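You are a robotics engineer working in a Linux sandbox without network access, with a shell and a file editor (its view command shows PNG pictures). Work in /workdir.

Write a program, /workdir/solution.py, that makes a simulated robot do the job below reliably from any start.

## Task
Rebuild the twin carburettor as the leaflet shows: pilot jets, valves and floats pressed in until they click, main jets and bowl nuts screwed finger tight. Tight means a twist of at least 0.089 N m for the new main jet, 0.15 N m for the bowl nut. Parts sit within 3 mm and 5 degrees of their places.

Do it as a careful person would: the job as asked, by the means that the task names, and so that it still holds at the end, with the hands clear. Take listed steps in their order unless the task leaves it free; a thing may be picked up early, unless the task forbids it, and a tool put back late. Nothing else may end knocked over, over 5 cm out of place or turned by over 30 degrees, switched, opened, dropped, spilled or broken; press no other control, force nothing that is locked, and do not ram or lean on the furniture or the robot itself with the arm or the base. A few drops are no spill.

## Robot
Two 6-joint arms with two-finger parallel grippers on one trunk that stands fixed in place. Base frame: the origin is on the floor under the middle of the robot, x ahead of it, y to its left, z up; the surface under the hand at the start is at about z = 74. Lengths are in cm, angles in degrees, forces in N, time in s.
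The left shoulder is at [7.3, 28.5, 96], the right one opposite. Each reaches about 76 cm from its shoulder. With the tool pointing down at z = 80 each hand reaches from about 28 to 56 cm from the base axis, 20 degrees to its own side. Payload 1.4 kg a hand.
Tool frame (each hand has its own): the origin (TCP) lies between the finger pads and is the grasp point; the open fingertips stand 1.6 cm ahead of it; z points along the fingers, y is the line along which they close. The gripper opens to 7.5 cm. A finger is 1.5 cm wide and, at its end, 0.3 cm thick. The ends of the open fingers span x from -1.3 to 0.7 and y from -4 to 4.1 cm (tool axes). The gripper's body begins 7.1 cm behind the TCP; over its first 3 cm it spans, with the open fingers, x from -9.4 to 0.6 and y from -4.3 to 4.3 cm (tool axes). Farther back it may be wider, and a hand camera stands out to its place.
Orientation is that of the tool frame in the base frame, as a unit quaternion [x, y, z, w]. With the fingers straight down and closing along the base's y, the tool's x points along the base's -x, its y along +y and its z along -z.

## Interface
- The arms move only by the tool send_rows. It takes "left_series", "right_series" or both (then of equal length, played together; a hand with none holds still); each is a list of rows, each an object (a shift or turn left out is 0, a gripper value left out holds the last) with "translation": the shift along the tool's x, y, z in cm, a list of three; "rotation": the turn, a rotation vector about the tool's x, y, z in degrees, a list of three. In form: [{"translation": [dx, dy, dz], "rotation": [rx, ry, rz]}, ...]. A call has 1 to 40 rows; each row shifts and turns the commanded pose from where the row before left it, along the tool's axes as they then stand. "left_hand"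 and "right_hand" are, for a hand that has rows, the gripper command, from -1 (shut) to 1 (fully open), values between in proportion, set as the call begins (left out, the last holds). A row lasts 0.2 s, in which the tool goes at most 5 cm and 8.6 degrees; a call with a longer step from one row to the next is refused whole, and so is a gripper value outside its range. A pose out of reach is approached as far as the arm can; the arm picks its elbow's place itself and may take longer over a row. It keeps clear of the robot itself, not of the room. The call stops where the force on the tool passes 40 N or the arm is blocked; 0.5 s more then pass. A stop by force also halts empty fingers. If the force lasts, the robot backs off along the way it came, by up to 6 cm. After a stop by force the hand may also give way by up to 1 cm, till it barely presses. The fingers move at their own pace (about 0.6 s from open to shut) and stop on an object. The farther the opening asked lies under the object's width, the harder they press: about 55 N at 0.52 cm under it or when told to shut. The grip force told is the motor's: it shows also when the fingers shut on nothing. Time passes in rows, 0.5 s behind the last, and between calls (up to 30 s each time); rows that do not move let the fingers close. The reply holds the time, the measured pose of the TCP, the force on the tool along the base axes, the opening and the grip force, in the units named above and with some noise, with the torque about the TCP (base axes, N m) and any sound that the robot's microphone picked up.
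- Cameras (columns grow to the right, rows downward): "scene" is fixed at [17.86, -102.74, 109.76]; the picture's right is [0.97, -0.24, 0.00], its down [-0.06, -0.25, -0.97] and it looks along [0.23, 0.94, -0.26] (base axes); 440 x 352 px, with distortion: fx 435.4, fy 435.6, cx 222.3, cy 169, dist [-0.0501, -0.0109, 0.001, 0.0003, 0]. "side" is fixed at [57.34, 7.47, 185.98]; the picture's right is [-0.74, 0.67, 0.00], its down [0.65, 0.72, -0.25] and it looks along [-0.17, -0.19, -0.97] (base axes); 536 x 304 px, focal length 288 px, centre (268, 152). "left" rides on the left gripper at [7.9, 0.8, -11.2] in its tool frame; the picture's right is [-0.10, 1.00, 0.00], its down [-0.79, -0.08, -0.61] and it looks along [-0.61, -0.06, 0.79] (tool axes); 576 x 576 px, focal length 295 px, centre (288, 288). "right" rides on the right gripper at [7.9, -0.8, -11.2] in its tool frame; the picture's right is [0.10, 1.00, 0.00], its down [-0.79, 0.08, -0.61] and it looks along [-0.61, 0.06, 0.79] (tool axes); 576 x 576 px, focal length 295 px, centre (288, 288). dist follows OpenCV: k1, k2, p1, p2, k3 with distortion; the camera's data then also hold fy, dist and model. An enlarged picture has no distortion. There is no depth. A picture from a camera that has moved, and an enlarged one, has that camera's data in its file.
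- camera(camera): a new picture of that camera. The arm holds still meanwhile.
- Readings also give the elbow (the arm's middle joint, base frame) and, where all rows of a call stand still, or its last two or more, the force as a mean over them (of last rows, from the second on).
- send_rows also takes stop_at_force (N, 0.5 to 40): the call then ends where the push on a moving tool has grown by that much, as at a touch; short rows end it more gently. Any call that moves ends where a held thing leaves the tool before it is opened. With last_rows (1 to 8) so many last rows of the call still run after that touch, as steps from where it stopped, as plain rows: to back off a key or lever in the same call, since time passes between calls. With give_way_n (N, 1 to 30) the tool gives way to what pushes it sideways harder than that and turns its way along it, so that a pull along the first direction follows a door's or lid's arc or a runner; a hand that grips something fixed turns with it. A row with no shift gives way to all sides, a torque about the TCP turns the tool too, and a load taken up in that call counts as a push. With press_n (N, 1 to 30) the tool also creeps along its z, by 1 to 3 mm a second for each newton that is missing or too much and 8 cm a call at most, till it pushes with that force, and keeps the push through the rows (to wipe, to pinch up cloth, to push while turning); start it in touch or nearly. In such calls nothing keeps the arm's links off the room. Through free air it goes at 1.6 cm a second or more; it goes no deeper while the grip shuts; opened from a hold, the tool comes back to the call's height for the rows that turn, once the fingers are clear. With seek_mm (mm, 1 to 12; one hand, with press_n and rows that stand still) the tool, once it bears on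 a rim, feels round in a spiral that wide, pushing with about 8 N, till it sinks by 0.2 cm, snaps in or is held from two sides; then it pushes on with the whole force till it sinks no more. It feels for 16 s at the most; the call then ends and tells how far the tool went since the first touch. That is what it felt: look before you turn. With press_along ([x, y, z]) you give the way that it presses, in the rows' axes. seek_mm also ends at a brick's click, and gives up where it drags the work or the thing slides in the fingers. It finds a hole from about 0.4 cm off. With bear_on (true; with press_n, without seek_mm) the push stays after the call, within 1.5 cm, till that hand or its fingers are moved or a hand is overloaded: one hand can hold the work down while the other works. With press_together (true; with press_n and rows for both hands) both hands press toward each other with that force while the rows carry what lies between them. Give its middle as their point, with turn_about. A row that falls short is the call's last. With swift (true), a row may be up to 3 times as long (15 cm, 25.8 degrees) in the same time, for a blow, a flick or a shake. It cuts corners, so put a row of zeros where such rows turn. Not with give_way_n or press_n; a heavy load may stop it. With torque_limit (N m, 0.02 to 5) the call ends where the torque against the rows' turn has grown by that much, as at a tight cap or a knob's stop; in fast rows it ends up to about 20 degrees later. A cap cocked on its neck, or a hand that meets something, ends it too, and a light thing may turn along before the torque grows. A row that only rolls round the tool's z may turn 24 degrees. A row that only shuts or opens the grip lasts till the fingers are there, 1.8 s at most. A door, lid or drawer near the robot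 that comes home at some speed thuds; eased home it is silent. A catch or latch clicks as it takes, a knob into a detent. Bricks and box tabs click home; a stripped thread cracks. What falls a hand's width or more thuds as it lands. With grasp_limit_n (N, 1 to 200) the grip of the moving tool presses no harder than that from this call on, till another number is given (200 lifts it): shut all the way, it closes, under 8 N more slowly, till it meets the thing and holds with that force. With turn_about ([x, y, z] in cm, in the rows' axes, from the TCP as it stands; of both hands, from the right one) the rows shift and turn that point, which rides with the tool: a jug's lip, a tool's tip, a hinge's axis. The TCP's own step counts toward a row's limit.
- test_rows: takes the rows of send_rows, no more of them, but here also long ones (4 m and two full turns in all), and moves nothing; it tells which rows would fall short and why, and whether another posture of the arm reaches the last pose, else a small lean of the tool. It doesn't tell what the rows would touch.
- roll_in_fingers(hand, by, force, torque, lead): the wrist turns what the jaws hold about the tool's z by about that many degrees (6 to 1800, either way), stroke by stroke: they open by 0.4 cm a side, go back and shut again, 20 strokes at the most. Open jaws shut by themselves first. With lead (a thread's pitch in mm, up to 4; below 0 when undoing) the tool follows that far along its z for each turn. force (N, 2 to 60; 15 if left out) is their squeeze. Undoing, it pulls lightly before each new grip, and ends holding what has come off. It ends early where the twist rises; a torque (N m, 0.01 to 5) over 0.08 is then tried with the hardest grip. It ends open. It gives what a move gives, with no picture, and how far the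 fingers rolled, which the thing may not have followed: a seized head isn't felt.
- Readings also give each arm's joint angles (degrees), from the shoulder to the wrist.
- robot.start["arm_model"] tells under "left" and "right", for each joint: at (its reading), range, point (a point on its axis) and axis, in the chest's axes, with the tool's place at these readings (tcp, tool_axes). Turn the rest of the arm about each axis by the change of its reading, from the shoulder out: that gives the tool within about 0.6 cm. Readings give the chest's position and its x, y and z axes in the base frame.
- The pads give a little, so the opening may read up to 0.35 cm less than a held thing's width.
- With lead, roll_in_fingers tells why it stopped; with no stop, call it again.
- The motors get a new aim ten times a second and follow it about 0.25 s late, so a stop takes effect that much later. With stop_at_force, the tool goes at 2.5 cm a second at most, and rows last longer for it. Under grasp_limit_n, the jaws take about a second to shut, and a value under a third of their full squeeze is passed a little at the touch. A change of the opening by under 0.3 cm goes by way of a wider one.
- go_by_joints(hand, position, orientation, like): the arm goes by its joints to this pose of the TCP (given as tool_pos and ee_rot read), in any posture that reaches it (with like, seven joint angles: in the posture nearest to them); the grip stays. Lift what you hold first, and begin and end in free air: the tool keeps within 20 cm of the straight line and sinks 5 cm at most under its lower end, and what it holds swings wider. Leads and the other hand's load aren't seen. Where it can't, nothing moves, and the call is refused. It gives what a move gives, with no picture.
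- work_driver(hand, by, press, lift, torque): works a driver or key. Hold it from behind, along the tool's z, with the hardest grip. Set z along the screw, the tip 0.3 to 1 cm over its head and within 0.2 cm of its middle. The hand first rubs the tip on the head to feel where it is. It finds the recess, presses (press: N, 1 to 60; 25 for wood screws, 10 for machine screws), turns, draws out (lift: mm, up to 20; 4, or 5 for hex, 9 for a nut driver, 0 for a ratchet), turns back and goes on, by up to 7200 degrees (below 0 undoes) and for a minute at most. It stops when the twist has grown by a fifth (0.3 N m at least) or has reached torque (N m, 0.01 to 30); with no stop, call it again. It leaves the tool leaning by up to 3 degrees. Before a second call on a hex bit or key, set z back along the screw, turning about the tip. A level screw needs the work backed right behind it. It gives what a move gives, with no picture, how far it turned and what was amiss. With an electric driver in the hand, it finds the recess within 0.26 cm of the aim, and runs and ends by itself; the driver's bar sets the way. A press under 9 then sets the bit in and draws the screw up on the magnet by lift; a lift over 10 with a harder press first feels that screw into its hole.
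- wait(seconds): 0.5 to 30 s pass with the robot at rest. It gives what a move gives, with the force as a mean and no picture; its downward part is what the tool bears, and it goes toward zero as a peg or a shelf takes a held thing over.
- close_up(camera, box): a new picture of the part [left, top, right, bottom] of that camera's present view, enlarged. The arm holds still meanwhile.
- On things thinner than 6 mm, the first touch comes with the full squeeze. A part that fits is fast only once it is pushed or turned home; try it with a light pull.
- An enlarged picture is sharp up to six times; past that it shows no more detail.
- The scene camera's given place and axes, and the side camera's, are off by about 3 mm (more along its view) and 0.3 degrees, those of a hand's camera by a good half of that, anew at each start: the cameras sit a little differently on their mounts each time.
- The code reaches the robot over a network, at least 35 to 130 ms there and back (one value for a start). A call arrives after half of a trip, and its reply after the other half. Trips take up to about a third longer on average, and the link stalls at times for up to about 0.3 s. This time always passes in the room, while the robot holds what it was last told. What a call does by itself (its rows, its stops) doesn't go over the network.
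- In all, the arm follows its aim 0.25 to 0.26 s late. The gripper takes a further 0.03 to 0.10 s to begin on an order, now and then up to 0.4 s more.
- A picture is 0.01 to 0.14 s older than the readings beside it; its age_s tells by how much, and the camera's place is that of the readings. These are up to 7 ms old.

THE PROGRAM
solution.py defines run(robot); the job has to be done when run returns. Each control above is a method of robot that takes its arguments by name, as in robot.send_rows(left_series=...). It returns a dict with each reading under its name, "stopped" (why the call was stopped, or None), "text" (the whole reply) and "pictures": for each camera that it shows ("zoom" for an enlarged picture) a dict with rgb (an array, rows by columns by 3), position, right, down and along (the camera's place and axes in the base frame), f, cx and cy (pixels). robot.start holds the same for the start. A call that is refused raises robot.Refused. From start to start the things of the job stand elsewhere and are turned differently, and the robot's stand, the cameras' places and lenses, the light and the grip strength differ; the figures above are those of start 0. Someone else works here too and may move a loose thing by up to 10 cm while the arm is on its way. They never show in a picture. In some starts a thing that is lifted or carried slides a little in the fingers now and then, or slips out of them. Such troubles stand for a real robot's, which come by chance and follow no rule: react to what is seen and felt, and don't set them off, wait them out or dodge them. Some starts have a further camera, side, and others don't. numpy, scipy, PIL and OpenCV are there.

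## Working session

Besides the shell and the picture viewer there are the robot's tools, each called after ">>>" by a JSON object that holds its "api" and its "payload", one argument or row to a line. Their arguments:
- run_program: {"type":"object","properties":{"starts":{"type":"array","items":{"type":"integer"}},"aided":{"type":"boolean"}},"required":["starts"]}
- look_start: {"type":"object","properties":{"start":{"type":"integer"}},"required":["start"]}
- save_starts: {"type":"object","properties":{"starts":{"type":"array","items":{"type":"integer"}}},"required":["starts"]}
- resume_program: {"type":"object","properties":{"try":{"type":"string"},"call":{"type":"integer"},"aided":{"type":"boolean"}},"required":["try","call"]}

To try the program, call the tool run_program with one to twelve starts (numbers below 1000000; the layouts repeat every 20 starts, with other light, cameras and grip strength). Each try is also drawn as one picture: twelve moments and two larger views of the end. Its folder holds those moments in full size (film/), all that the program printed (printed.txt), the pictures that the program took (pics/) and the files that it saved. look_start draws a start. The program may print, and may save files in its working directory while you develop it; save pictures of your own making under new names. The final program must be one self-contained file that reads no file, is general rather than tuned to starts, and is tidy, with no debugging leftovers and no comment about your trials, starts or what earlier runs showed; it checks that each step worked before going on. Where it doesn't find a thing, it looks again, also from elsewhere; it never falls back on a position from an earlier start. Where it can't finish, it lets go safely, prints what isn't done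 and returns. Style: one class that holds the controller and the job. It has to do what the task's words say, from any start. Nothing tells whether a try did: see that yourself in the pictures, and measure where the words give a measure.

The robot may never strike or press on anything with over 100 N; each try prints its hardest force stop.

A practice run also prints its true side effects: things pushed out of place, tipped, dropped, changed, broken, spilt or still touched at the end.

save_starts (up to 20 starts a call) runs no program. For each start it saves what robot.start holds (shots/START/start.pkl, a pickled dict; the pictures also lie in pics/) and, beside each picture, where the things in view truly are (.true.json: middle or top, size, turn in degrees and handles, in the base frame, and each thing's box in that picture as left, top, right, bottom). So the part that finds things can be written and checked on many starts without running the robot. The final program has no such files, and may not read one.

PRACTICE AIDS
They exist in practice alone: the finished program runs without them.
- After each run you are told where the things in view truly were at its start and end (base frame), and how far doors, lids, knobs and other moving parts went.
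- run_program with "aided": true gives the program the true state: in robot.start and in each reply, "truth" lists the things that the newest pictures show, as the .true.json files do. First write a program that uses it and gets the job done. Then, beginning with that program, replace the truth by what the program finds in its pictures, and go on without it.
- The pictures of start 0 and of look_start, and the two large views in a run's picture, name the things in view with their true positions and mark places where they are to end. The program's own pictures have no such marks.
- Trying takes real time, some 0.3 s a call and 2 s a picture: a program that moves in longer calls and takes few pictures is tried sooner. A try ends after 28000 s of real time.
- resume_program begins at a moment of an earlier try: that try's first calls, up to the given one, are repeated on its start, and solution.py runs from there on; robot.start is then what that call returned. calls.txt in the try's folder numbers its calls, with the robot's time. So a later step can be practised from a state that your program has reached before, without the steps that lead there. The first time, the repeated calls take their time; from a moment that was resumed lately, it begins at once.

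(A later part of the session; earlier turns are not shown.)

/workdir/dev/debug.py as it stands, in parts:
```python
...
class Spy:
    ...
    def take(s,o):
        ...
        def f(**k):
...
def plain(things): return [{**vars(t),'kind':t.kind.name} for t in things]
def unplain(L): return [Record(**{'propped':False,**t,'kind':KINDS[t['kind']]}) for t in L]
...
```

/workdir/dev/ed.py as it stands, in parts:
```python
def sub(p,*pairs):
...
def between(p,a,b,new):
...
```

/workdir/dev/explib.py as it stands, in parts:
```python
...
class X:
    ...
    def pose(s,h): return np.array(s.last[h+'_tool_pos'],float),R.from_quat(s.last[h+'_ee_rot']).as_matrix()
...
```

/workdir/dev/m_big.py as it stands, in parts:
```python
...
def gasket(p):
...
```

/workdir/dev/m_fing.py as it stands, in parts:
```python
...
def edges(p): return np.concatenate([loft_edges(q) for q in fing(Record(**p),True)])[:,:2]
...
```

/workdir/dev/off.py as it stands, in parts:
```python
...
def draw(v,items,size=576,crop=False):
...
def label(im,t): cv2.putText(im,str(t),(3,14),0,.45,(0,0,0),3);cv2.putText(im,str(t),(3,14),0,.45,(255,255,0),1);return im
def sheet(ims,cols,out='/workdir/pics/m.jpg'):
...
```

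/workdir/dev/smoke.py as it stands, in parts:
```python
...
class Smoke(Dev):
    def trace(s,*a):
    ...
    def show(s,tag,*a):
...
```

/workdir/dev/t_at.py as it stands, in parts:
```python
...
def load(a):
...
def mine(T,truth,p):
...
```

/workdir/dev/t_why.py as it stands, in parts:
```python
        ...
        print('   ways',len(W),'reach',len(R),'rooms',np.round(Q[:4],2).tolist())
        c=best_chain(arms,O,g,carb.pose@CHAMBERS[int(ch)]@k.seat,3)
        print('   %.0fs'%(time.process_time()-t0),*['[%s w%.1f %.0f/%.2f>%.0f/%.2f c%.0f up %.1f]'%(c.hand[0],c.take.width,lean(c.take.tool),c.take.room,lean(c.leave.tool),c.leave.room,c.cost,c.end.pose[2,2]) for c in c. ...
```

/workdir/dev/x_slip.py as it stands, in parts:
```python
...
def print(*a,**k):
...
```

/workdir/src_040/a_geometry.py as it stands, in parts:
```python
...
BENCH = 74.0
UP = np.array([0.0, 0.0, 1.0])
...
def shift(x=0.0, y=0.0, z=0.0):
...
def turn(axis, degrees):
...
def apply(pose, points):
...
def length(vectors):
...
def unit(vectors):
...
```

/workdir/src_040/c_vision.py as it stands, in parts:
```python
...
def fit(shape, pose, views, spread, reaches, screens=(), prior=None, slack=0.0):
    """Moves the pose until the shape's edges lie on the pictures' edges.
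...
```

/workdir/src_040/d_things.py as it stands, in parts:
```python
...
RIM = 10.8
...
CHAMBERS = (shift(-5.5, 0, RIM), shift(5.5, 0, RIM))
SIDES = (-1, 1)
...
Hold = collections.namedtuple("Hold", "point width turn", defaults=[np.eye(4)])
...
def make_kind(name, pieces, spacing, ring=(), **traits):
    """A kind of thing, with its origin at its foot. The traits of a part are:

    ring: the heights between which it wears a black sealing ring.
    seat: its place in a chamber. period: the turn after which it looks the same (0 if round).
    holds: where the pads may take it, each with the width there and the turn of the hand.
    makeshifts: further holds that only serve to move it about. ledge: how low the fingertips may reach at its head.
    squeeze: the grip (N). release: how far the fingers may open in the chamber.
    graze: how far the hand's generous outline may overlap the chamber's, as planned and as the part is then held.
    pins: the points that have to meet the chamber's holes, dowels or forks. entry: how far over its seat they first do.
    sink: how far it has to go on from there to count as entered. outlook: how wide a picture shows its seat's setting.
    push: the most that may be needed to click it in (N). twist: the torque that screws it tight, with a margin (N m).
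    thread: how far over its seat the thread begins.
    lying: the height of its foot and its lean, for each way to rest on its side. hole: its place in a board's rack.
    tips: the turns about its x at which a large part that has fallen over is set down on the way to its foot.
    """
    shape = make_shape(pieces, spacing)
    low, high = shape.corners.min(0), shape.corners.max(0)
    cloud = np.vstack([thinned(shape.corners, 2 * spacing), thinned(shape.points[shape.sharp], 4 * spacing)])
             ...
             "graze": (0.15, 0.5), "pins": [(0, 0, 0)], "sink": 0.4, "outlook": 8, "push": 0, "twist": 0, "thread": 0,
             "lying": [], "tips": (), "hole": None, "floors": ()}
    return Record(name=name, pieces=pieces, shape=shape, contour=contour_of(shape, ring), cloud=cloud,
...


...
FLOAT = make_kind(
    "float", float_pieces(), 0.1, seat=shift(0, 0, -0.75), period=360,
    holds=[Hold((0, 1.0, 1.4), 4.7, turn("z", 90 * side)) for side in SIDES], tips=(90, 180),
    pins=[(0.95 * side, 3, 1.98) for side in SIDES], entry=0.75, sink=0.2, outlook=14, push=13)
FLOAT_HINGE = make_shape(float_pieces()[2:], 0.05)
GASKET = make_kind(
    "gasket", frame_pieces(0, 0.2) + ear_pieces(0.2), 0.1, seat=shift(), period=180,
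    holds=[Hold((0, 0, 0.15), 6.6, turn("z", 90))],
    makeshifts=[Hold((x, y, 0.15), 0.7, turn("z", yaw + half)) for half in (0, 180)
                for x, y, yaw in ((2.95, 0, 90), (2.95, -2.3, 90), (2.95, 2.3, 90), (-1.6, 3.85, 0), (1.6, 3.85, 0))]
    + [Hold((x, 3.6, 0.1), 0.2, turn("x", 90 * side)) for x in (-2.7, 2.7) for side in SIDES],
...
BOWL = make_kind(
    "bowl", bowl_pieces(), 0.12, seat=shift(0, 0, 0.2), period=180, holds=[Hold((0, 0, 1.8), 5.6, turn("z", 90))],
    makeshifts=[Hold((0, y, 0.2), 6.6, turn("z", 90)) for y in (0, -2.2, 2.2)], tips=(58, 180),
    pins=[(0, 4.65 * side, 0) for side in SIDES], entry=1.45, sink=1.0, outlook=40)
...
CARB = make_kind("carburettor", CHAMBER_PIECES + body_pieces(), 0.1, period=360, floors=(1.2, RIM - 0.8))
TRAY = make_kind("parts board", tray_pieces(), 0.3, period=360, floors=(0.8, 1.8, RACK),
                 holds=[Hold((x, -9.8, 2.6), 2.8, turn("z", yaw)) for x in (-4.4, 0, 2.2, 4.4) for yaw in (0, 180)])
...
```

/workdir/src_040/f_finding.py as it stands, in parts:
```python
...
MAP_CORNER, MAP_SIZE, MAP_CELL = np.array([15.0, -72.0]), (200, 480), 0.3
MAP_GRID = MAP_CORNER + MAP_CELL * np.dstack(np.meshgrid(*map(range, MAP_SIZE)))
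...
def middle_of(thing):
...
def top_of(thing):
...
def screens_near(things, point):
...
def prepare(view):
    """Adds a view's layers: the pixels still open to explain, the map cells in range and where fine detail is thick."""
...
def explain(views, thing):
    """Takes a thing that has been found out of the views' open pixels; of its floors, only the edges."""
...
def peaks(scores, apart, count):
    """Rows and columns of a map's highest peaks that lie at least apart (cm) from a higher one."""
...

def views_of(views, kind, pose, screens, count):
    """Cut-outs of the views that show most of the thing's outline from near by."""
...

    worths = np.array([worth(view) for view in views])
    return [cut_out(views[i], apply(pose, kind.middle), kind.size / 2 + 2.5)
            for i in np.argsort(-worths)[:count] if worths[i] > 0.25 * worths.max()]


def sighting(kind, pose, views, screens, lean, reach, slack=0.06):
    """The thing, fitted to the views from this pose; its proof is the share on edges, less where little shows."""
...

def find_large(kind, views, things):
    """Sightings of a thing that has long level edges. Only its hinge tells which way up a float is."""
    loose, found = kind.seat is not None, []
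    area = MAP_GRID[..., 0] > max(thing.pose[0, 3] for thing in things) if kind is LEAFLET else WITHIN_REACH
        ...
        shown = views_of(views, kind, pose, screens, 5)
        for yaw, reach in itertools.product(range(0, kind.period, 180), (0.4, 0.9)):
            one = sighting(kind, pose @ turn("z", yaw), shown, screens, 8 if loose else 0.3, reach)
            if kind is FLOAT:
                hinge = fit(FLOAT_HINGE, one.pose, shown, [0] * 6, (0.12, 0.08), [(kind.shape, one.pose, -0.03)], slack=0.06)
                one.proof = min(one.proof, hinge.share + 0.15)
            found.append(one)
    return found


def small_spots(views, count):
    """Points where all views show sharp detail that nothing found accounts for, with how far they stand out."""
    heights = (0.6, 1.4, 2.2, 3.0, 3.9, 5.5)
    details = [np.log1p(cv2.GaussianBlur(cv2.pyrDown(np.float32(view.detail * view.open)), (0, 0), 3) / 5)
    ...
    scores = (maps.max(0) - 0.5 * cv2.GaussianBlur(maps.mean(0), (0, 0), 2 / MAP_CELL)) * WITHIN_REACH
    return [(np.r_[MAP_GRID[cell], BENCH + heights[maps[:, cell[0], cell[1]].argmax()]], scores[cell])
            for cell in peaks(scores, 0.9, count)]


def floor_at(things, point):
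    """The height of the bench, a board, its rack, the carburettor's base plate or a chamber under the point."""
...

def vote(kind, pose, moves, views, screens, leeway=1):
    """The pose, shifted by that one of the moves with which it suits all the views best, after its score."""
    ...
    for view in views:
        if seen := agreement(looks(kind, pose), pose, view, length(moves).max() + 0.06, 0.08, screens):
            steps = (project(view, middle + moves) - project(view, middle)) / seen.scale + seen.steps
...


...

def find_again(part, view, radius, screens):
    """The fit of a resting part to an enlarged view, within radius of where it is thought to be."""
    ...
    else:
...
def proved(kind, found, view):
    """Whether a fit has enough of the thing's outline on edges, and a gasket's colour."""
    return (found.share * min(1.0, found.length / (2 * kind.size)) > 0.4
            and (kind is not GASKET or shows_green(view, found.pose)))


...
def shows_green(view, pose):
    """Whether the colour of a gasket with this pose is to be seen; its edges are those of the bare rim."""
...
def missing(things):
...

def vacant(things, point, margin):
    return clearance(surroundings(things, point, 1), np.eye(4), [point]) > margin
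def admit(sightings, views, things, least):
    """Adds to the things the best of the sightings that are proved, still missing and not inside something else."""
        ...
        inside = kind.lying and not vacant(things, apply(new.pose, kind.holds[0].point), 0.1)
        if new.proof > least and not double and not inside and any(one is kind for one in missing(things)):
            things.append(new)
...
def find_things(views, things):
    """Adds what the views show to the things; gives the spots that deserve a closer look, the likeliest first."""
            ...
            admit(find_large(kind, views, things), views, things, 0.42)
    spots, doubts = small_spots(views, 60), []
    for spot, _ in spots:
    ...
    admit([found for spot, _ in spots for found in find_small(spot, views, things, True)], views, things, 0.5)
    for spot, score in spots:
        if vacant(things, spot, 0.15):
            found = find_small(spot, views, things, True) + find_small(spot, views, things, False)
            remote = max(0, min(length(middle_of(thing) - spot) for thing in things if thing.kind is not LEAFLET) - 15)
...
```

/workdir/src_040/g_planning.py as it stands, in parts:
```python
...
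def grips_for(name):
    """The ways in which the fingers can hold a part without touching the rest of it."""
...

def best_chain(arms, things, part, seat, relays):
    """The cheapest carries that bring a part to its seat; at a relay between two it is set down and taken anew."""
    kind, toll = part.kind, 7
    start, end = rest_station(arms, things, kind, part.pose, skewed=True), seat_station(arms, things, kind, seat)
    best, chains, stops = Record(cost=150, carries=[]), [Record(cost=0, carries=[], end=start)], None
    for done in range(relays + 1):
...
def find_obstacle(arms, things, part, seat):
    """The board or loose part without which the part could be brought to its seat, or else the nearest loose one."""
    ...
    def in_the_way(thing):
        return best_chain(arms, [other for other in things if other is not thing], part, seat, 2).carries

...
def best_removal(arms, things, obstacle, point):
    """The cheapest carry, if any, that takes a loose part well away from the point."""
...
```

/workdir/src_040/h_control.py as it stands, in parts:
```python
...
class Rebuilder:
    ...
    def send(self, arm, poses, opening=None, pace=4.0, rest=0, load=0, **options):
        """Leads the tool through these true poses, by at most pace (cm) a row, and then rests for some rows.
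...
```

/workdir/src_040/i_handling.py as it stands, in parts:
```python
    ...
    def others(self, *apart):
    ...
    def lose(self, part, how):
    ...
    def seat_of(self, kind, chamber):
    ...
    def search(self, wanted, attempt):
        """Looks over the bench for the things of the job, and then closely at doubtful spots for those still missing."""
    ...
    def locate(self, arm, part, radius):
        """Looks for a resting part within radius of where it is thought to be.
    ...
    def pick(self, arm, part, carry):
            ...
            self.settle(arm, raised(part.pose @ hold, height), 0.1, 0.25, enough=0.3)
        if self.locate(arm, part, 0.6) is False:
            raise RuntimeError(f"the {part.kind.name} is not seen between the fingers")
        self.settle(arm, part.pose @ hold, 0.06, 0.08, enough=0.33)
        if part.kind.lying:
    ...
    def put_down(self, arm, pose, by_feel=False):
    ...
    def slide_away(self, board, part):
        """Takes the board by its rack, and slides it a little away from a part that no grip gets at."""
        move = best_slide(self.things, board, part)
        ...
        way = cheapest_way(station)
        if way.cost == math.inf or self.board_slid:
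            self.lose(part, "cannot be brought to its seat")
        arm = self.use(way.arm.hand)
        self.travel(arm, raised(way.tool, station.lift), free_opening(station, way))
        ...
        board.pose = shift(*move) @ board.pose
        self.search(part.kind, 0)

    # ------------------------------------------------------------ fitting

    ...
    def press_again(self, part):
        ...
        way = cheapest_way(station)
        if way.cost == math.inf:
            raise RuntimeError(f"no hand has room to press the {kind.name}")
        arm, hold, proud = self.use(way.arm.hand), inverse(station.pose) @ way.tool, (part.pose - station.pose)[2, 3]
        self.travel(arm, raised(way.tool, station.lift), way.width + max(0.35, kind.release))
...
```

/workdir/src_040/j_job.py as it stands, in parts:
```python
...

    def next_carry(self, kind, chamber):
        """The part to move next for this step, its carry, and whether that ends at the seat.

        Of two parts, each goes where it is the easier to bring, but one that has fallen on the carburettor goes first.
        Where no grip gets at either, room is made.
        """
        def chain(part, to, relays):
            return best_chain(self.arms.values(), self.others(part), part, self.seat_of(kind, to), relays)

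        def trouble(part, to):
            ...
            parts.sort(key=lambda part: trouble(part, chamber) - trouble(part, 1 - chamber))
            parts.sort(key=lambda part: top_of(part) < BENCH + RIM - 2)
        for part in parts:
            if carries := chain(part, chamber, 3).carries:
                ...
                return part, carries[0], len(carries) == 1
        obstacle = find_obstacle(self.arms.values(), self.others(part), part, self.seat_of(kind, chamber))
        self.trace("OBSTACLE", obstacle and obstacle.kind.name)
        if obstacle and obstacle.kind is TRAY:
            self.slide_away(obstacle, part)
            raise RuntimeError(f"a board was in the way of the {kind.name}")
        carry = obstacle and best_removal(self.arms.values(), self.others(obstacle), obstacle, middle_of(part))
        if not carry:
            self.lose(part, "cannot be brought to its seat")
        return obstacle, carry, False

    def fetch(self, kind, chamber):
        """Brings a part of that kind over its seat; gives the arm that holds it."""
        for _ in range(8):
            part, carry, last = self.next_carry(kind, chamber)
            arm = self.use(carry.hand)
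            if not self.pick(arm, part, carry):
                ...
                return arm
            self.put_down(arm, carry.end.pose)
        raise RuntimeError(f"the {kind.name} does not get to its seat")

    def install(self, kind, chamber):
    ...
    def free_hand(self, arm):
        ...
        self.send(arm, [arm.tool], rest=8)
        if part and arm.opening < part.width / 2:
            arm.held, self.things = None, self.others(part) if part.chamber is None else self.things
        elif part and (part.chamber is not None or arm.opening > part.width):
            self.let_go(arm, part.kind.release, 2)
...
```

View /workdir/pics/m.jpg

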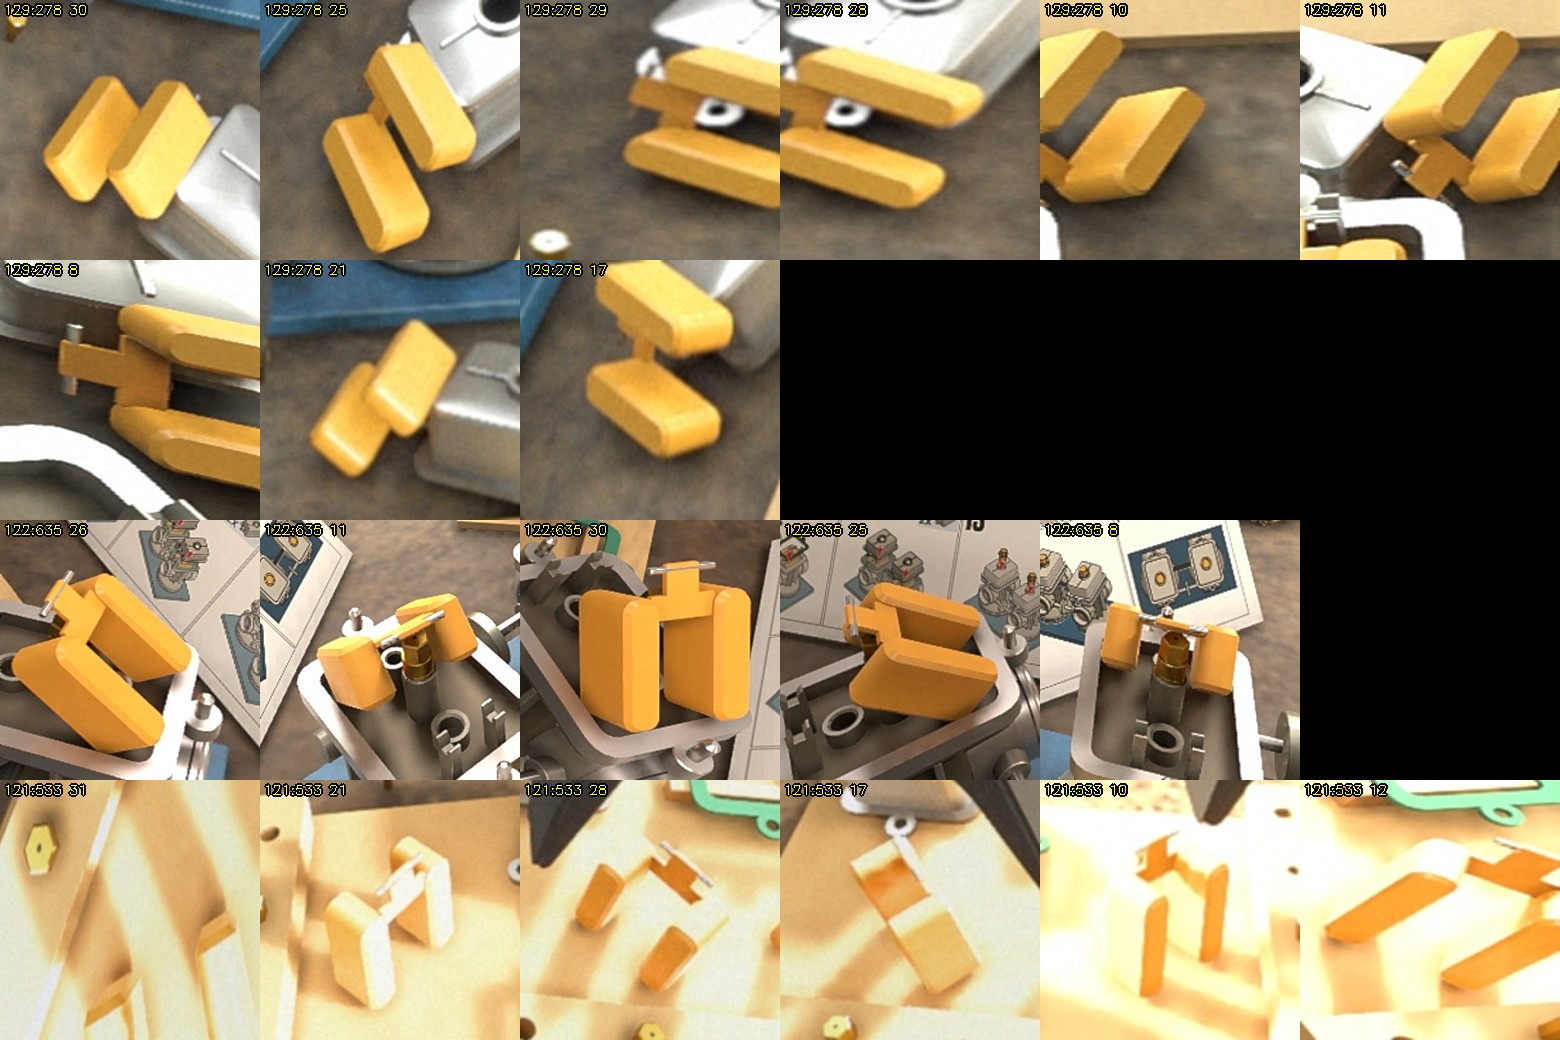

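```bash
cd /workdir && python - <<'E'
exec(open('/workdir/dev/ed.py').read())
sub('src/j_job.py',
('''        if part and arm.opening < part.width / 2:
            arm.held, self.things = None, self.others(part) if part.chamber is None else self.things
''','''        if part and arm.opening < max(part.width / 2, part.width - 0.8):
            arm.held, self.things = None, self.others(part) if part.chamber is None else self.things
            self.send(arm, [], arm.opening + 0.7, rest=2)
'''),
('''        Of two parts, each goes where it is the easier to bring, but one that has fallen on the carburettor goes first.
        Where no grip gets at either, room is made.
        """
        def chain(part, to, relays):
            return best_chain(self.arms.values(), self.others(part), part, self.seat_of(kind, to), relays)
''','''        Of two parts, each goes where it is the easier to bring, but one that is on its way or has fallen on the
        carburettor goes first. Where no grip gets at either, room is made, or else a grip with less room has to do.
        """
        def chain(part, to, relays, least=-0.15):
            return best_chain(self.arms.values(), self.others(part), part, self.seat_of(kind, to), relays, least)
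'''),
('def next_carry(self, kind, chamber):','def next_carry(self, kind, chamber, begun):'),
('''            parts.sort(key=lambda part: top_of(part) < BENCH + RIM - 2)
''','''            parts.sort(key=lambda part: (part is not begun, top_of(part) < BENCH + RIM - 2))
'''),
('''        obstacle = find_obstacle(self.arms.values(), self.others(part), part, self.seat_of(kind, chamber))
        self.trace("OBSTACLE", obstacle and obstacle.kind.name)
        if obstacle and obstacle.kind is TRAY:
            self.slide_away(obstacle, part)
            raise RuntimeError(f"a board was in the way of the {kind.name}")
        carry = obstacle and best_removal(self.arms.values(), self.others(obstacle), obstacle, middle_of(part))
        if not carry:
            self.lose(part, "cannot be brought to its seat")
        return obstacle, carry, False
''','''        carries = chain(part, chamber, 3, -0.45).carries
        self.show("plan", part, carries)
        if not (carries and kind is GASKET):
            obstacle = find_obstacle(self.arms.values(), self.others(part), part, self.seat_of(kind, chamber))
            self.trace("OBSTACLE", obstacle and obstacle.kind.name)
            if obstacle and obstacle.kind is TRAY:
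                if not self.board_slid and self.slide_away(obstacle, part):
                    raise RuntimeError(f"a board was in the way of the {kind.name}")
            elif carry := obstacle and best_removal(self.arms.values(), self.others(obstacle), obstacle, middle_of(part)):
                return obstacle, carry, False
        if not carries:
            self.lose(part, "cannot be brought to its seat")
        return part, carries[0], len(carries) == 1
'''),
('''        for _ in range(8):
            part, carry, last = self.next_carry(kind, chamber)
''','''        begun = None
        for _ in range(8):
            part, carry, last = self.next_carry(kind, chamber, begun)
'''),
('''            self.put_down(arm, carry.end.pose)
''','''            self.put_down(arm, carry.end.pose)
            begun = part if carry.start.least < 0 and part.kind is kind else begun
'''))
sub('src/j_job.py',('''            begun = part if carry.start.least < 0 and part.kind is kind else begun
''','''            begun = part
'''))
sub('src/i_handling.py',
('''        """Takes the board by its rack, and slides it a little away from a part that no grip gets at."""''',
'''        """Slides the board by its rack a little away from a part that no grip gets at; tells whether it could."""'''),
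('''        if way.cost == math.inf or self.board_slid:
            self.lose(part, "cannot be brought to its seat")
''','''        if way.cost == math.inf:
            return False
'''),
('''        self.search(part.kind, 0)
''','''        self.search(part.kind, 0)
        return True
'''),
('''        if self.locate(arm, part, 0.6) is False:
            raise RuntimeError(f"the {part.kind.name} is not seen between the fingers")
''','''        if self.locate(arm, part, 0.6) is False and not part.kind.lying:
            raise RuntimeError(f"the {part.kind.name} is not seen between the fingers")
'''))
sub('src/g_planning.py',
('''def best_chain(arms, things, part, seat, relays):
    """The cheapest carries that bring a part to its seat; at a relay between two it is set down and taken anew."""
''','''def best_chain(arms, things, part, seat, relays, least):
    """The cheapest carries that bring a part to its seat; at a relay between two it is set down and taken anew.

    least: the room that the hand's generous outline has to have where it first takes the part.
    """
'''),
('''    best, chains, stops = Record(cost=150''','''    start.least = least
    best, chains, stops = Record(cost=150'''),
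("part, seat, 2).carries","part, seat, 2, -0.15).carries"))
sub('src/f_finding.py',
('''    """Whether a fit has enough of the thing's outline on edges, and a gasket's colour."""
    return (found.share * min(1.0, found.length / (2 * kind.size)) > 0.4
            and (kind is not GASKET or shows_green(view, found.pose)))
''','''    """Whether a fit has enough of the thing's outline on edges, and a gasket's colour unless that is seen edge on."""
    edge_on = abs(found.pose[:3, 2] @ unit((found.pose - view.pose)[:3, 3])) < 0.15
    return (found.share * min(1.0, found.length / (2 * kind.size)) > 0.4
            and (kind is not GASKET or edge_on or shows_green(view, found.pose)))
'''),
('''                one.proof = min(one.proof, hinge.share + 0.15)
            found.append(one)
''','''                one.proof = min(one.proof, hinge.share + 0.15)
            elif kind is BOWL and 2 * sum(shows_green(view, one.pose) for view in shown) > len(shown):
                one.proof = 0.0
            found.append(one)
'''))
E
sed -i 's/@k.seat,3)/@k.seat,3,float(os.environ.get("L",-.15)))/' dev/t_why.py
cat > dev/t_tum.py <<'E'
exec(open('/workdir/dev/t_at.py').read())
for a in sys.argv[1:]:
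    V,T,truth=load(a);t0=time.process_time()
    T=[t for t in T if t.kind.seat is None and t.kind is not TRAY or t.pose[2,3]>BENCH+RIM-2]
    for v in V: prepare(v)
    find_things(V,T)
    G=[mine(T,truth,t['centre']).round(1) for t in truth if t['name']=='carburettor float']
    print(a,G,[(t.kind.name,middle_of(t).round(),round(t.proof,2)) for t in T if t.kind in(FLOAT,BOWL)],time.process_time()-t0)
    S=small_spots(V,60)
    print([(i,s.round(1),round(float(c),2)) for i,(s,c) in enumerate(S) if min(length((s-g)[:2]) for g in G)<4],[round(float(c),2) for s,c in S[:12]])
    F=find_large(FLOAT,V,T);print([(middle_of(f).round(1),round(f.proof,2)) for f in F if min(length((middle_of(f)-g)[:2]) for g in G)<4][:8], sorted(round(f.proof,2) for f in F)[-8:])
E
python dev/t_tum.py 041:129:278 041:122:635 041:121:533 041:123:497; grep -n "held" runs/041_start129/log.txt | tail -8
```

```text
041:129:278 [array([46.3,  2.4, 85.2]), array([ 42.3, -10.7,  76.4])] [('float', array([46.,  2., 85.]), np.float64(0.77)), ('bowl', array([44., 39., 76.]), np.float64(0.65)), ('bowl', array([ 48., -13.,  76.]), np.float64(0.52))] 25.183523049999998
[(2, array([ 42.3, -12. ,  74.6]), 2.27), (7, array([ 39.6, -12.6,  75.4]), 2.17), (13, array([41.4, -8.4, 75.4]), 2.08), (16, array([44.4, -8.7, 77. ]), 2.08)] [2.68, 2.3, 2.27, 2.2, 2.19, 2.18, 2.18, 2.17, 2.17, 2.16, 2.15, 2.14]
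[(array([ 41.9, -10.9,  75.4]), np.float64(0.18)), (array([ 41.9, -10.9,  75.4]), np.float64(0.18)), (array([ 41.7, -11.2,  75.4]), np.float64(0.18)), (array([ 41.5, -11.5,  75.3]), np.float64(0.18))] [np.float64(0.27), np.float64(0.27), np.float64(0.28), np.float64(0.28), np.float64(0.29), np.float64(0.29), np.float64(0.3), np.float64(0.31)]
041:122:635 [array([38.1, -8. , 85.3]), array([46.6, -0.8, 86.9])] [('float', array([38., -8., 85.]), np.float64(0.72)), ('bowl', array([32., 36., 76.]), np.float64(0.64)), ('bowl', array([ 42., -27.,  76.]), np.float64(0.61))] 31.473560796999998
[] [2.73, 2.7, 2.64, 2.62, 2.59, 2.34, 2.33, 2.32, 2.31, 2.31, 2.27, 2.25]
[] [np.float64(0.26), np.float64(0.26), np.float64(0.26), np.float64(0.26), np.float64(0.28), np.float64(0.28), np.float64(0.29), np.float64(0.3)]
041:121:533 [array([ 36.3, -24.8,  77.8]), array([47.5,  3.6, 85.3])] [('float', array([47.,  4., 85.]), np.float64(0.62)), ('bowl', array([51., 35., 76.]), np.float64(0.62)), ('bowl', array([ 47., -21.,  76.]), np.float64(0.59))] 24.604239033
[(5, array([ 37.5, -24.6,  79.5]), 2.31), (10, array([ 37.2, -22.8,  75.4]), 2.24), (17, array([ 34.5, -25.5,  79.5]), 2.06), (18, array([ 34.5, -26.7,  75.4]), 2.06)] [2.74, 2.73, 2.35, 2.33, 2.32, 2.31, 2.3, 2.29, 2.29, 2.26, 2.24, 2.15]
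[] [np.float64(0.27), np.float64(0.29), np.float64(0.31), np.float64(0.31), np.float64(0.32), np.float64(0.32), np.float64(0.32), np.float64(0.32)]
041:123:497 [array([45.4, 31.3, 75. ]), array([ 36. , -18.3,  75.1])] [('bowl', array([ 53., -29.,  76.]), np.float64(0.56)), ('bowl', array([59., 13., 77.]), np.float64(0.47)), ('float', array([45., 31., 75.]), np.float64(0.67)), ('float', array([ 36., -18.,  75.]), np.float64(0.66))] 27.249234723
[] [2.77, 2.75, 2.43, 2.41, 2.41, 2.39, 2.38, 2.32, 2.26, 2.2, 2.18, 2.18]
[] [np.float64(0.23), np.float64(0.25), np.float64(0.26), np.float64(0.26), np.float64(0.27), np.float64(0.28), np.float64(0.28), np.float64(0.29)]
68:145 t290 held [ 0.1  -0.    0.13] [-0.2  0.1  0.1] share 0.65 len 69.4
85:169 t331 held [ 0.    0.01 -0.  ] [0.1 0.2 0.2] share 0.61 len 71.0
183:508 t1048 held [ 0.12  0.82 -0.54] [ 1.2 -4.1 -5.7] share 0.87 len 39.0
184:509 t1048 held [-2.4   0.7   2.58] [ 1.3 -3.4  7.3] share 0.81 len 17.8
187:513 t1059 held [ 0.23  0.57 -0.72] [ 1.  -4.1 -2.5] share 0.87 len 41.0
242:703 t1442 held [-0.02  0.06 -0.06] [-0.2 -0.   0.8] share 0.74 len 70.4
273:796 t1622 held [-0.    0.13  0.14] [ 0.2  0.1 -0.1] share 0.78 len 68.4
323:915 t1850 held [-0.01 -0.07 -0.11] [-0.   0.8  0. ] share 0.68 len 69.6
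```

```bash
cd /workdir && python - <<'E'
exec(open('/workdir/dev/ed.py').read())
sub('src/f_finding.py',
('''def find_large(kind, views, things):
    """Sightings of a thing that has long level edges. Only its hinge tells which way up a float is."""
''','''def large_sighting(kind, pose, views, screens, lean, reach):
    """A sighting of a large thing. Only its hinge tells which way up a float is, and only colour a bowl from a gasket."""
    one = sighting(kind, pose, views, screens, lean, reach)
    if kind is FLOAT:
        hinge = fit(FLOAT_HINGE, one.pose, views, [0] * 6, (0.12, 0.08), [(kind.shape, one.pose, -0.03)], slack=0.06)
        one.proof = min(one.proof, hinge.share + 0.15)
    elif kind is BOWL and 2 * sum(shows_green(view, one.pose) for view in views) > len(views):
        one.proof = 0.0
    return one


def find_large(kind, views, things):
    """Sightings of a thing that has long level edges."""
'''),
('''        for yaw, reach in itertools.product(range(0, kind.period, 180), (0.4, 0.9)):
            one = sighting(kind, pose @ turn("z", yaw), shown, screens, 8 if loose else 0.3, reach)
            if kind is FLOAT:
                hinge = fit(FLOAT_HINGE, one.pose, shown, [0] * 6, (0.12, 0.08), [(kind.shape, one.pose, -0.03)], slack=0.06)
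                one.proof = min(one.proof, hinge.share + 0.15)
            elif kind is BOWL and 2 * sum(shows_green(view, one.pose) for view in shown) > len(shown):
                one.proof = 0.0
            found.append(one)
''','''        found += [large_sighting(kind, pose @ turn("z", yaw), shown, screens, 8 if loose else 0.3, reach)
                  for yaw in range(0, kind.period, 180) for reach in (0.4, 0.9)]
'''),
('''def small_spots(views, count):
    """Points where all views show sharp detail that nothing found accounts for, with how far they stand out."""
''','''def odd_spots(views, count, size=0.0):
    """Points where all views show sharp detail that nothing found accounts for, with how far they stand out."""
'''),
('''    return [(np.r_[MAP_GRID[cell], BENCH + heights[maps[:, cell[0], cell[1]].argmax()]], scores[cell])
            for cell in peaks(scores, 0.9, count)]
''','''    scores = cv2.GaussianBlur(scores, (0, 0), size / 5 / MAP_CELL) if size else scores
    return [(np.r_[MAP_GRID[cell], BENCH + heights[maps[:, cell[0], cell[1]].argmax()]], scores[cell])
            for cell in peaks(scores, 0.9 + size / 3, count)]
'''),
('small_spots(views, 60)','odd_spots(views, 60)'),
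('def vote(kind, pose, moves, views, screens, leeway=1):','def vote(kind, pose, moves, views, screens, leeway=1, cell=0.08):'),
('length(moves).max() + 0.06, 0.08, screens)','length(moves).max() + 0.06, cell, screens)'),
('''def views_of(views, kind, pose, screens, count):''','''def views_of(views, kind, pose, screens, count, margin=2.5):'''),
('kind.size / 2 + 2.5)','kind.size / 2 + margin)'),
('''def find_again(part''','''def find_tumbled(kind, spot, views, things):
    """Sightings of a large part that lies any way round near the spot."""
    screens, found = screens_near(things, spot), []
    shown = views_of(views, kind, shift(*spot - kind.middle), screens, 5, 4)
    moves = np.mgrid[-2.8:2.9:0.2, -2.8:2.9:0.2, -1.4:1.5:0.2].reshape(3, -1).T
    moves = moves[length(moves) < 3]
    stances = [shift(*spot) @ turn("z", yaw) @ turn("y", lean) @ turn("z", twist) for lean in range(15, 180, 25)
               for yaw in np.arange(0, 350, 24 / math.sin(math.radians(lean))) for twist in np.arange(0, kind.period, 22.5)]
    votes = [vote(kind, stance @ shift(*-kind.middle), moves, shown, [], 3, 0.25) for stance in stances if shown]
    for _, pose in sorted(votes, key=lambda item: -item[0])[:8]:
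        found.append(sighting(kind, pose, shown, screens, 15, 0.7))
    for best in sorted(found, key=lambda one: -one.proof)[:2]:
        pivot = shift(*kind.holds[0].point)
        found += [large_sighting(kind, best.pose @ flip, shown, screens, 8, 0.4) for flip in kind.flips]
    return found[8:]


def find_again(part'''),
("        pivot = shift(*kind.holds[0].point)\n",""))
sub('src/d_things.py',
('''    pins=[(0.95 * side, 3, 1.98)''','''    flips=[shift(), *(shift(0, y, z) @ turn(axis, 180) for axis, y, z in (("x", -0.52, 2.37), ("y", 0, 2.37), ("z", -0.52, 0)))],
    pins=[(0.95 * side, 3, 1.98)'''),
('"tips": (), ','"tips": (), "flips": [shift()], '),
('''set down on the way to its foot.
''','''set down on the way to its foot.
    flips: the moves after which most of its outline is the same.
'''))
E
cat > dev/t_tum.py <<'E'
exec(open('/workdir/dev/t_at.py').read())
ims=[]
for a in sys.argv[1:]:
    V,T,truth=load(a);t0=time.process_time()
    T=[t for t in T if t.kind.seat is None and t.kind is not TRAY or t.pose[2,3]>BENCH+RIM-2]
    for v in V: prepare(v)
    f='/tmp/T_'+a
    if os.path.exists(f):
        T=unplain(pickle.load(open(f,'rb')))
        for t in T: explain(V,t)
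    else: find_things(V,T);pickle.dump(plain(T),open(f,'wb'))
    G=[mine(T,truth,t['centre']).round(1) for t in truth if t['name']=='carburettor float']
    G=[g for g in G if not any(t.kind is FLOAT and length(middle_of(t)-g)<2 for t in T)]
    S=odd_spots(V,8,FLOAT.size);print(a,G,[(s.round(1),round(float(c),2)) for s,c in S])
    carb=[t for t in T if t.kind is CARB][0]
    for s in [np.r_[s[:2],floor_at(T,s)+2.6] for s,c in S]+[apply(carb.pose@at,1.8*UP) for at in CHAMBERS]:
        if min(length(s-g) for g in G)<4:
            t0=time.process_time();F=sorted(find_tumbled(FLOAT,s,V,T),key=lambda f:-f.proof);print('  ',s,'%.0fs'%(time.process_time()-t0),[(middle_of(f).round(1),round(float(f.proof),2)) for f in F])
            o=F[0];ims+=[label(draw(v,[(FLOAT.shape,o.pose)],260,1.2),a) for v in views_of(V,FLOAT,o.pose,screens_near(T,o.pose[:3,3]),6)];ims+=[ims[0]*0]*(-len(ims)%6)
sheet(ims,6)
E
rm -f pics/m.jpg; python dev/t_tum.py 041:129:278 041:122:635 041:121:533
```

```text
041:129:278 [array([ 42.3, -10.7,  76.4])] [(array([ 66.3, -27. ,  77.9]), 1.89), (array([40.8,  8.4, 76.2]), 1.87), (array([ 59.7, -50.7,  75.4]), 1.83), (array([59.4, -0.3, 76.2]), 1.77), (array([58.8, 44.1, 74.6]), 1.75), (array([ 41.1, -11.1,  77. ]), 1.73), (array([47.4,  9.6, 76.2]), 1.69), (array([66.9, 20.1, 77.9]), 1.61)]
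   [ 41.1 -11.1  76.6] 11s [(array([ 42.3, -10.8,  76.5]), 0.56), (array([ 42.3, -10.8,  76.5]), 0.56), (array([ 42.3, -10.8,  76.5]), 0.33), (array([ 42.3, -10.8,  76.5]), 0.33), (array([ 41.9, -11.8,  76.5]), 0.3), (array([ 41.9, -11.8,  76.5]), 0.3), (array([ 41.9, -11.8,  76.5]), 0.25), (array([ 41.9, -11.8,  76.5]), 0.25)]
041:122:635 [array([46.6, -0.8, 86.9])] [(array([ 61.2, -31.5,  77.9]), 1.99), (array([ 54.3, -55.5,  76.2]), 1.98), (array([ 67.2, -26.1,  75.4]), 1.91), (array([46.5, 71.7, 79.5]), 1.87), (array([46.2, -7.8, 75.4]), 1.73), (array([53.1, 39. , 74.6]), 1.67), (array([56.1, -9.6, 75.4]), 1.56), (array([66.6, 24. , 75.4]), 1.49)]
   [45.82 -0.24 86.68] 11s [(array([46.5, -0.6, 85. ]), 0.29), (array([46.5, -0.7, 85. ]), 0.29), (array([46. , -0.2, 85.7]), 0.27), (array([47.7, -1.6, 88.1]), 0.27), (array([46. , -0.2, 85.7]), 0.24), (array([48.1, -2.1, 87.2]), 0.24), (array([48.1, -2.1, 87.3]), 0.24), (array([47.7, -1.6, 88.1]), 0.22)]
041:121:533 [array([ 36.3, -24.8,  77.8])] [(array([ 64.8, -26.1,  77.9]), 1.96), (array([ 61.5, -48.6,  75.4]), 1.95), (array([40.5, -1.2, 76.2]), 1.75), (array([55.8, 45. , 74.6]), 1.63), (array([ 36. , -25.2,  79.5]), 1.56), (array([63.3,  7.2, 79.5]), 1.53), (array([53.4,  7.2, 76.2]), 1.52), (array([66. , 23.1, 79.5]), 1.52)]
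   [ 36.  -25.2  77.4] 10s [(array([ 36.4, -24.9,  77.7]), 0.47), (array([ 36.4, -24.9,  77.7]), 0.47), (array([ 36.4, -24.9,  76.6]), 0.25), (array([ 36.4, -24.9,  76.6]), 0.25), (array([ 36.4, -24.9,  77.7]), 0.24), (array([ 36.4, -24.9,  77.7]), 0.24), (array([ 36.4, -24.9,  76.6]), 0.23), (array([ 36.4, -24.9,  76.6]), 0.23)]
```

View /workdir/pics/m.jpg

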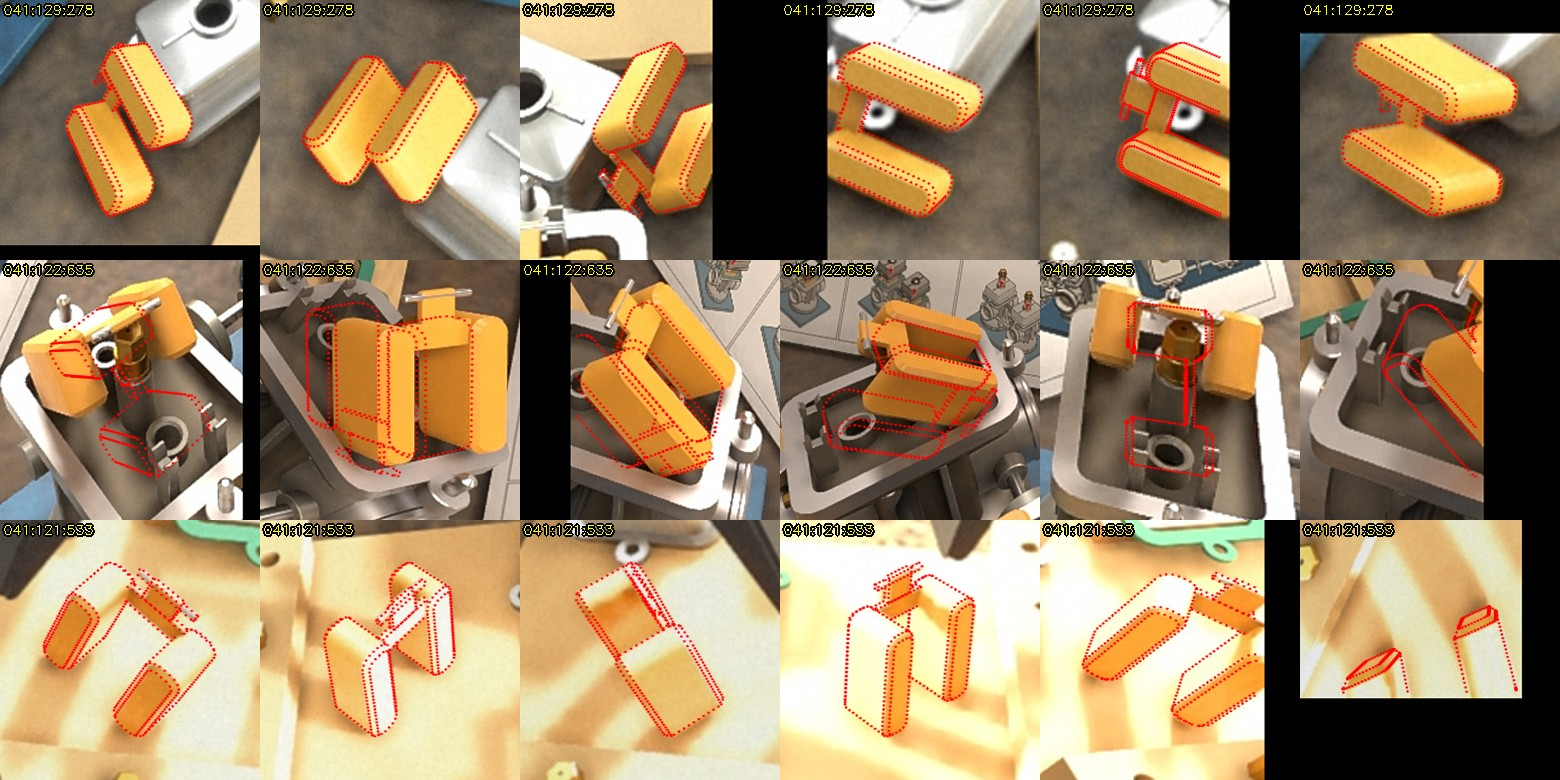

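```bash
cd /workdir && python - <<'E'
exec(open('/workdir/dev/ed.py').read())
between('src/f_finding.py','def find_tumbled','def find_again','''def find_tumbled(kind, spot, views, things):
    """Sightings of a large part that lies any way round near the spot."""
    screens = screens_near(things, spot)
    shown = views_of(views, kind, shift(*spot - kind.middle), screens, 5, 4)
    moves = np.mgrid[-2.8:2.9:0.2, -2.8:2.9:0.2, -1.4:1.5:0.2].reshape(3, -1).T
    moves = moves[length(moves) < 3]
    stances = [shift(*spot) @ turn("z", yaw) @ turn("y", lean) @ turn("z", twist) @ shift(*-kind.middle)
               for lean in range(15, 180, 25) for yaw in np.arange(0, 350, 24 / math.sin(math.radians(lean)))
               for twist in np.arange(0, kind.period, 22.5)]
    votes = [vote(kind, stance, moves, shown, [], 3, 0.25) for stance in stances if shown]
    found = [sighting(kind, pose, shown, screens, 15, 0.7) for _, pose in sorted(votes, key=lambda item: -item[0])[:50]]
    return [large_sighting(kind, best.pose @ flip, shown, screens, 8, 0.4)
            for best in sorted(found, key=lambda one: -one.proof)[:3] for flip in kind.flips]


''')
E
grep -n "def find_again" -B3 -A1 src/f_finding.py; rm -f pics/m.jpg; python dev/t_tum.py 041:129:278 041:122:635 041:121:533 | grep -v '^041' | cut -c1-250
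```

```text
229-            for best in sorted(found, key=lambda one: -one.proof)[:3] for flip in kind.flips]
230-
231-
232:def find_again(part, view, radius, screens):
233-    """The fit of a resting part to an enlarged view, within radius of where it is thought to be."""
   [ 41.1 -11.1  76.6] 14s [(array([ 42.3, -10.8,  76.5]), 0.56), (array([ 42.3, -10.8,  76.5]), 0.56), (array([ 42.3, -10.8,  76.5]), 0.56), (array([ 42.3, -10.8,  76.5]), 0.33), (array([ 42.3, -10.8,  76.5]), 0.33), (array([ 42.3, -10.8,  76.5]), 0
   [45.82 -0.24 86.68] 16s [(array([46.7, -0.7, 86.8]), 0.61), (array([46.7, -0.7, 86.8]), 0.61), (array([46.7, -0.7, 86.8]), 0.61), (array([47.2, -1.3, 86.1]), 0.39), (array([47.2, -1.3, 86.1]), 0.39), (array([47.2, -1.3, 86.1]), 0.38), (array([47.2
   [ 36.  -25.2  77.4] 15s [(array([ 36.4, -24.9,  77.7]), 0.47), (array([ 36.4, -24.9,  77.7]), 0.47), (array([ 36.4, -24.9,  77.7]), 0.47), (array([ 36.4, -24.9,  76.6]), 0.25), (array([ 36.4, -24.9,  76.6]), 0.25), (array([ 36.4, -24.9,  76.6]), 0
```

```bash
cd /workdir && python - <<'E'
exec(open('/workdir/dev/ed.py').read())
sub('src/f_finding.py',
('''    for spot, score in spots:
        if vacant(things, spot, 0.15):
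''','''    for kind in (BOWL, FLOAT):
        for spot in landing_spots(kind, views, things) if kind in missing(things) else ():
            if kind in missing(things):
                admit(find_tumbled(kind, spot, views, things), views, things, 0.42)
    for spot, score in spots:
        if vacant(things, spot, 0.15):
'''),
('''def find_tumbled(''','''def landing_spots(kind, views, things):
    """Where a large part that has fallen may have come to rest, from the carburettor outward."""
    spots = [np.r_[spot[:2], floor_at(things, spot) + 2.6] for spot, _ in odd_spots(views, 14, kind.size)]
    for carb in (thing for thing in things if thing.kind is CARB):
        on_top = apply(carb.pose, [(x, 0, RIM + kind.middle[2] + 0.8) for x in (-5.5, 5.5, 0)])
        return [*on_top, *sorted(spots, key=lambda spot: length(spot - carb.pose[:3, 3]))[:11]]
    return []


def find_tumbled('''))
sub('src/f_finding.py',('if kind in missing(things) else ():','if lacks(things, kind) else ():'),('            if kind in missing(things):','            if lacks(things, kind):'),
('any(one is kind for one in missing(things))','lacks(things, kind)'),
('''def vacant(''','''def lacks(things, kind):
    return any(one is kind for one in missing(things))


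def vacant('''))
sub('src/d_things.py',
('''    flips=[shift(), *(''','''    makeshifts=[Hold((1.695 * side, y, 1.185), width, turn(axis, degrees + half)) for side in SIDES for half in (0, 180)
                for y, width, axis, degrees in ((-0.26, 4.76, "z", 0), (-0.26, 1.32, "z", 90), (-1.8, 2.37, "x", 90))],
    flips=[shift(), *('''))
E
cat > dev/t_tum2.py <<'E'
exec(open('/workdir/dev/t_at.py').read())
print(len(grips_for('float')),collections.Counter(g.width for g in grips_for('float')))
for a in sys.argv[1:]:
    V,T,truth=load(a);t0=time.process_time();r,s,n=a.split(':')
    T=[t for t in T if t.kind.seat is None and t.kind is not TRAY or t.pose[2,3]>BENCH+RIM-2]
    for v in V: prepare(v)
    find_things(V,T);print(a,'%.0fs'%(time.process_time()-t0),[k.name for k in missing(T)])
    d=pickle.load(open(sorted(glob.glob('/workdir/runs/%s_start%s/state_*.p'%(r,s)))[0],'rb'));arms=[Record(**{**x,'mishaps':[]}) for x in d['arms'].values()];carb=[t for t in T if t.kind is CARB][0];k=FLOAT
    for g in [t for t in T if t.kind is k and t.chamber is None]:
        O=[t for t in T if t is not g];t0=time.process_time()
        c=best_chain(arms,O,g,carb.pose@CHAMBERS[1]@k.seat,3,-.15)
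        print('  ',middle_of(g).round(1),'%.0fs'%(time.process_time()-t0),*['[%s w%.1f %.0f/%.2f>%.0f/%.2f c%.0f up %.1f]'%(c.hand[0],c.take.width,lean(c.take.tool),c.take.room,lean(c.leave.tool),c.leave.room,c.cost,c.end.pose[2,2]) for c in c.carries],flush=True)
E
(python dev/t_tum2.py 041:129:278 041:122:635 > /tmp/a.txt &) ; python dev/t_tum2.py 041:121:533;  python dev/t_why.py 041:120:534:float:1; sleep 20; cat /tmp/a.txt
```

```text
662 Counter({2.37: 240, 1.32: 172, 4.76: 130, 4.7: 120})
041:121:533 182s []
   [ 36.4 -24.9  77.7] 7s [r w4.7 -40/0.91>50/0.71 c12 up 1.0] [r w4.7 10/1.01>10/0.24 c6 up 1.0]
041:120:534:float:1 [ 60.6 -16.7  75.2] z [ 0.01 -0.   -1.  ] x [-0.94 -0.35 -0.01] near [('carburettor', 2.3), ('leaflet', 2.7)]
   ways 368 reach 19 rooms [[-0.93, 4.76, 21.0], [-0.97, 4.76, 31.0], [-1.06, 4.76, 41.0], [-1.2, 4.76, 36.0]]
   6s
662 Counter({2.37: 240, 1.32: 172, 4.76: 130, 4.7: 120})
041:129:278 122s []
   [ 42.3 -10.8  76.5] 10s [r w4.8 31/0.65>-20/0.69 c11 up -1.0] [r w4.7 50/0.42>-40/0.26 c12 up 0.0] [r w4.7 -45/1.36>45/0.12 c16 up 1.0]
041:122:635 63s ['pilot jet']
   [46.7 -0.7 86.8] 0s [l w4.7 16/1.29>60/0.12 c49 up 1.0]
```

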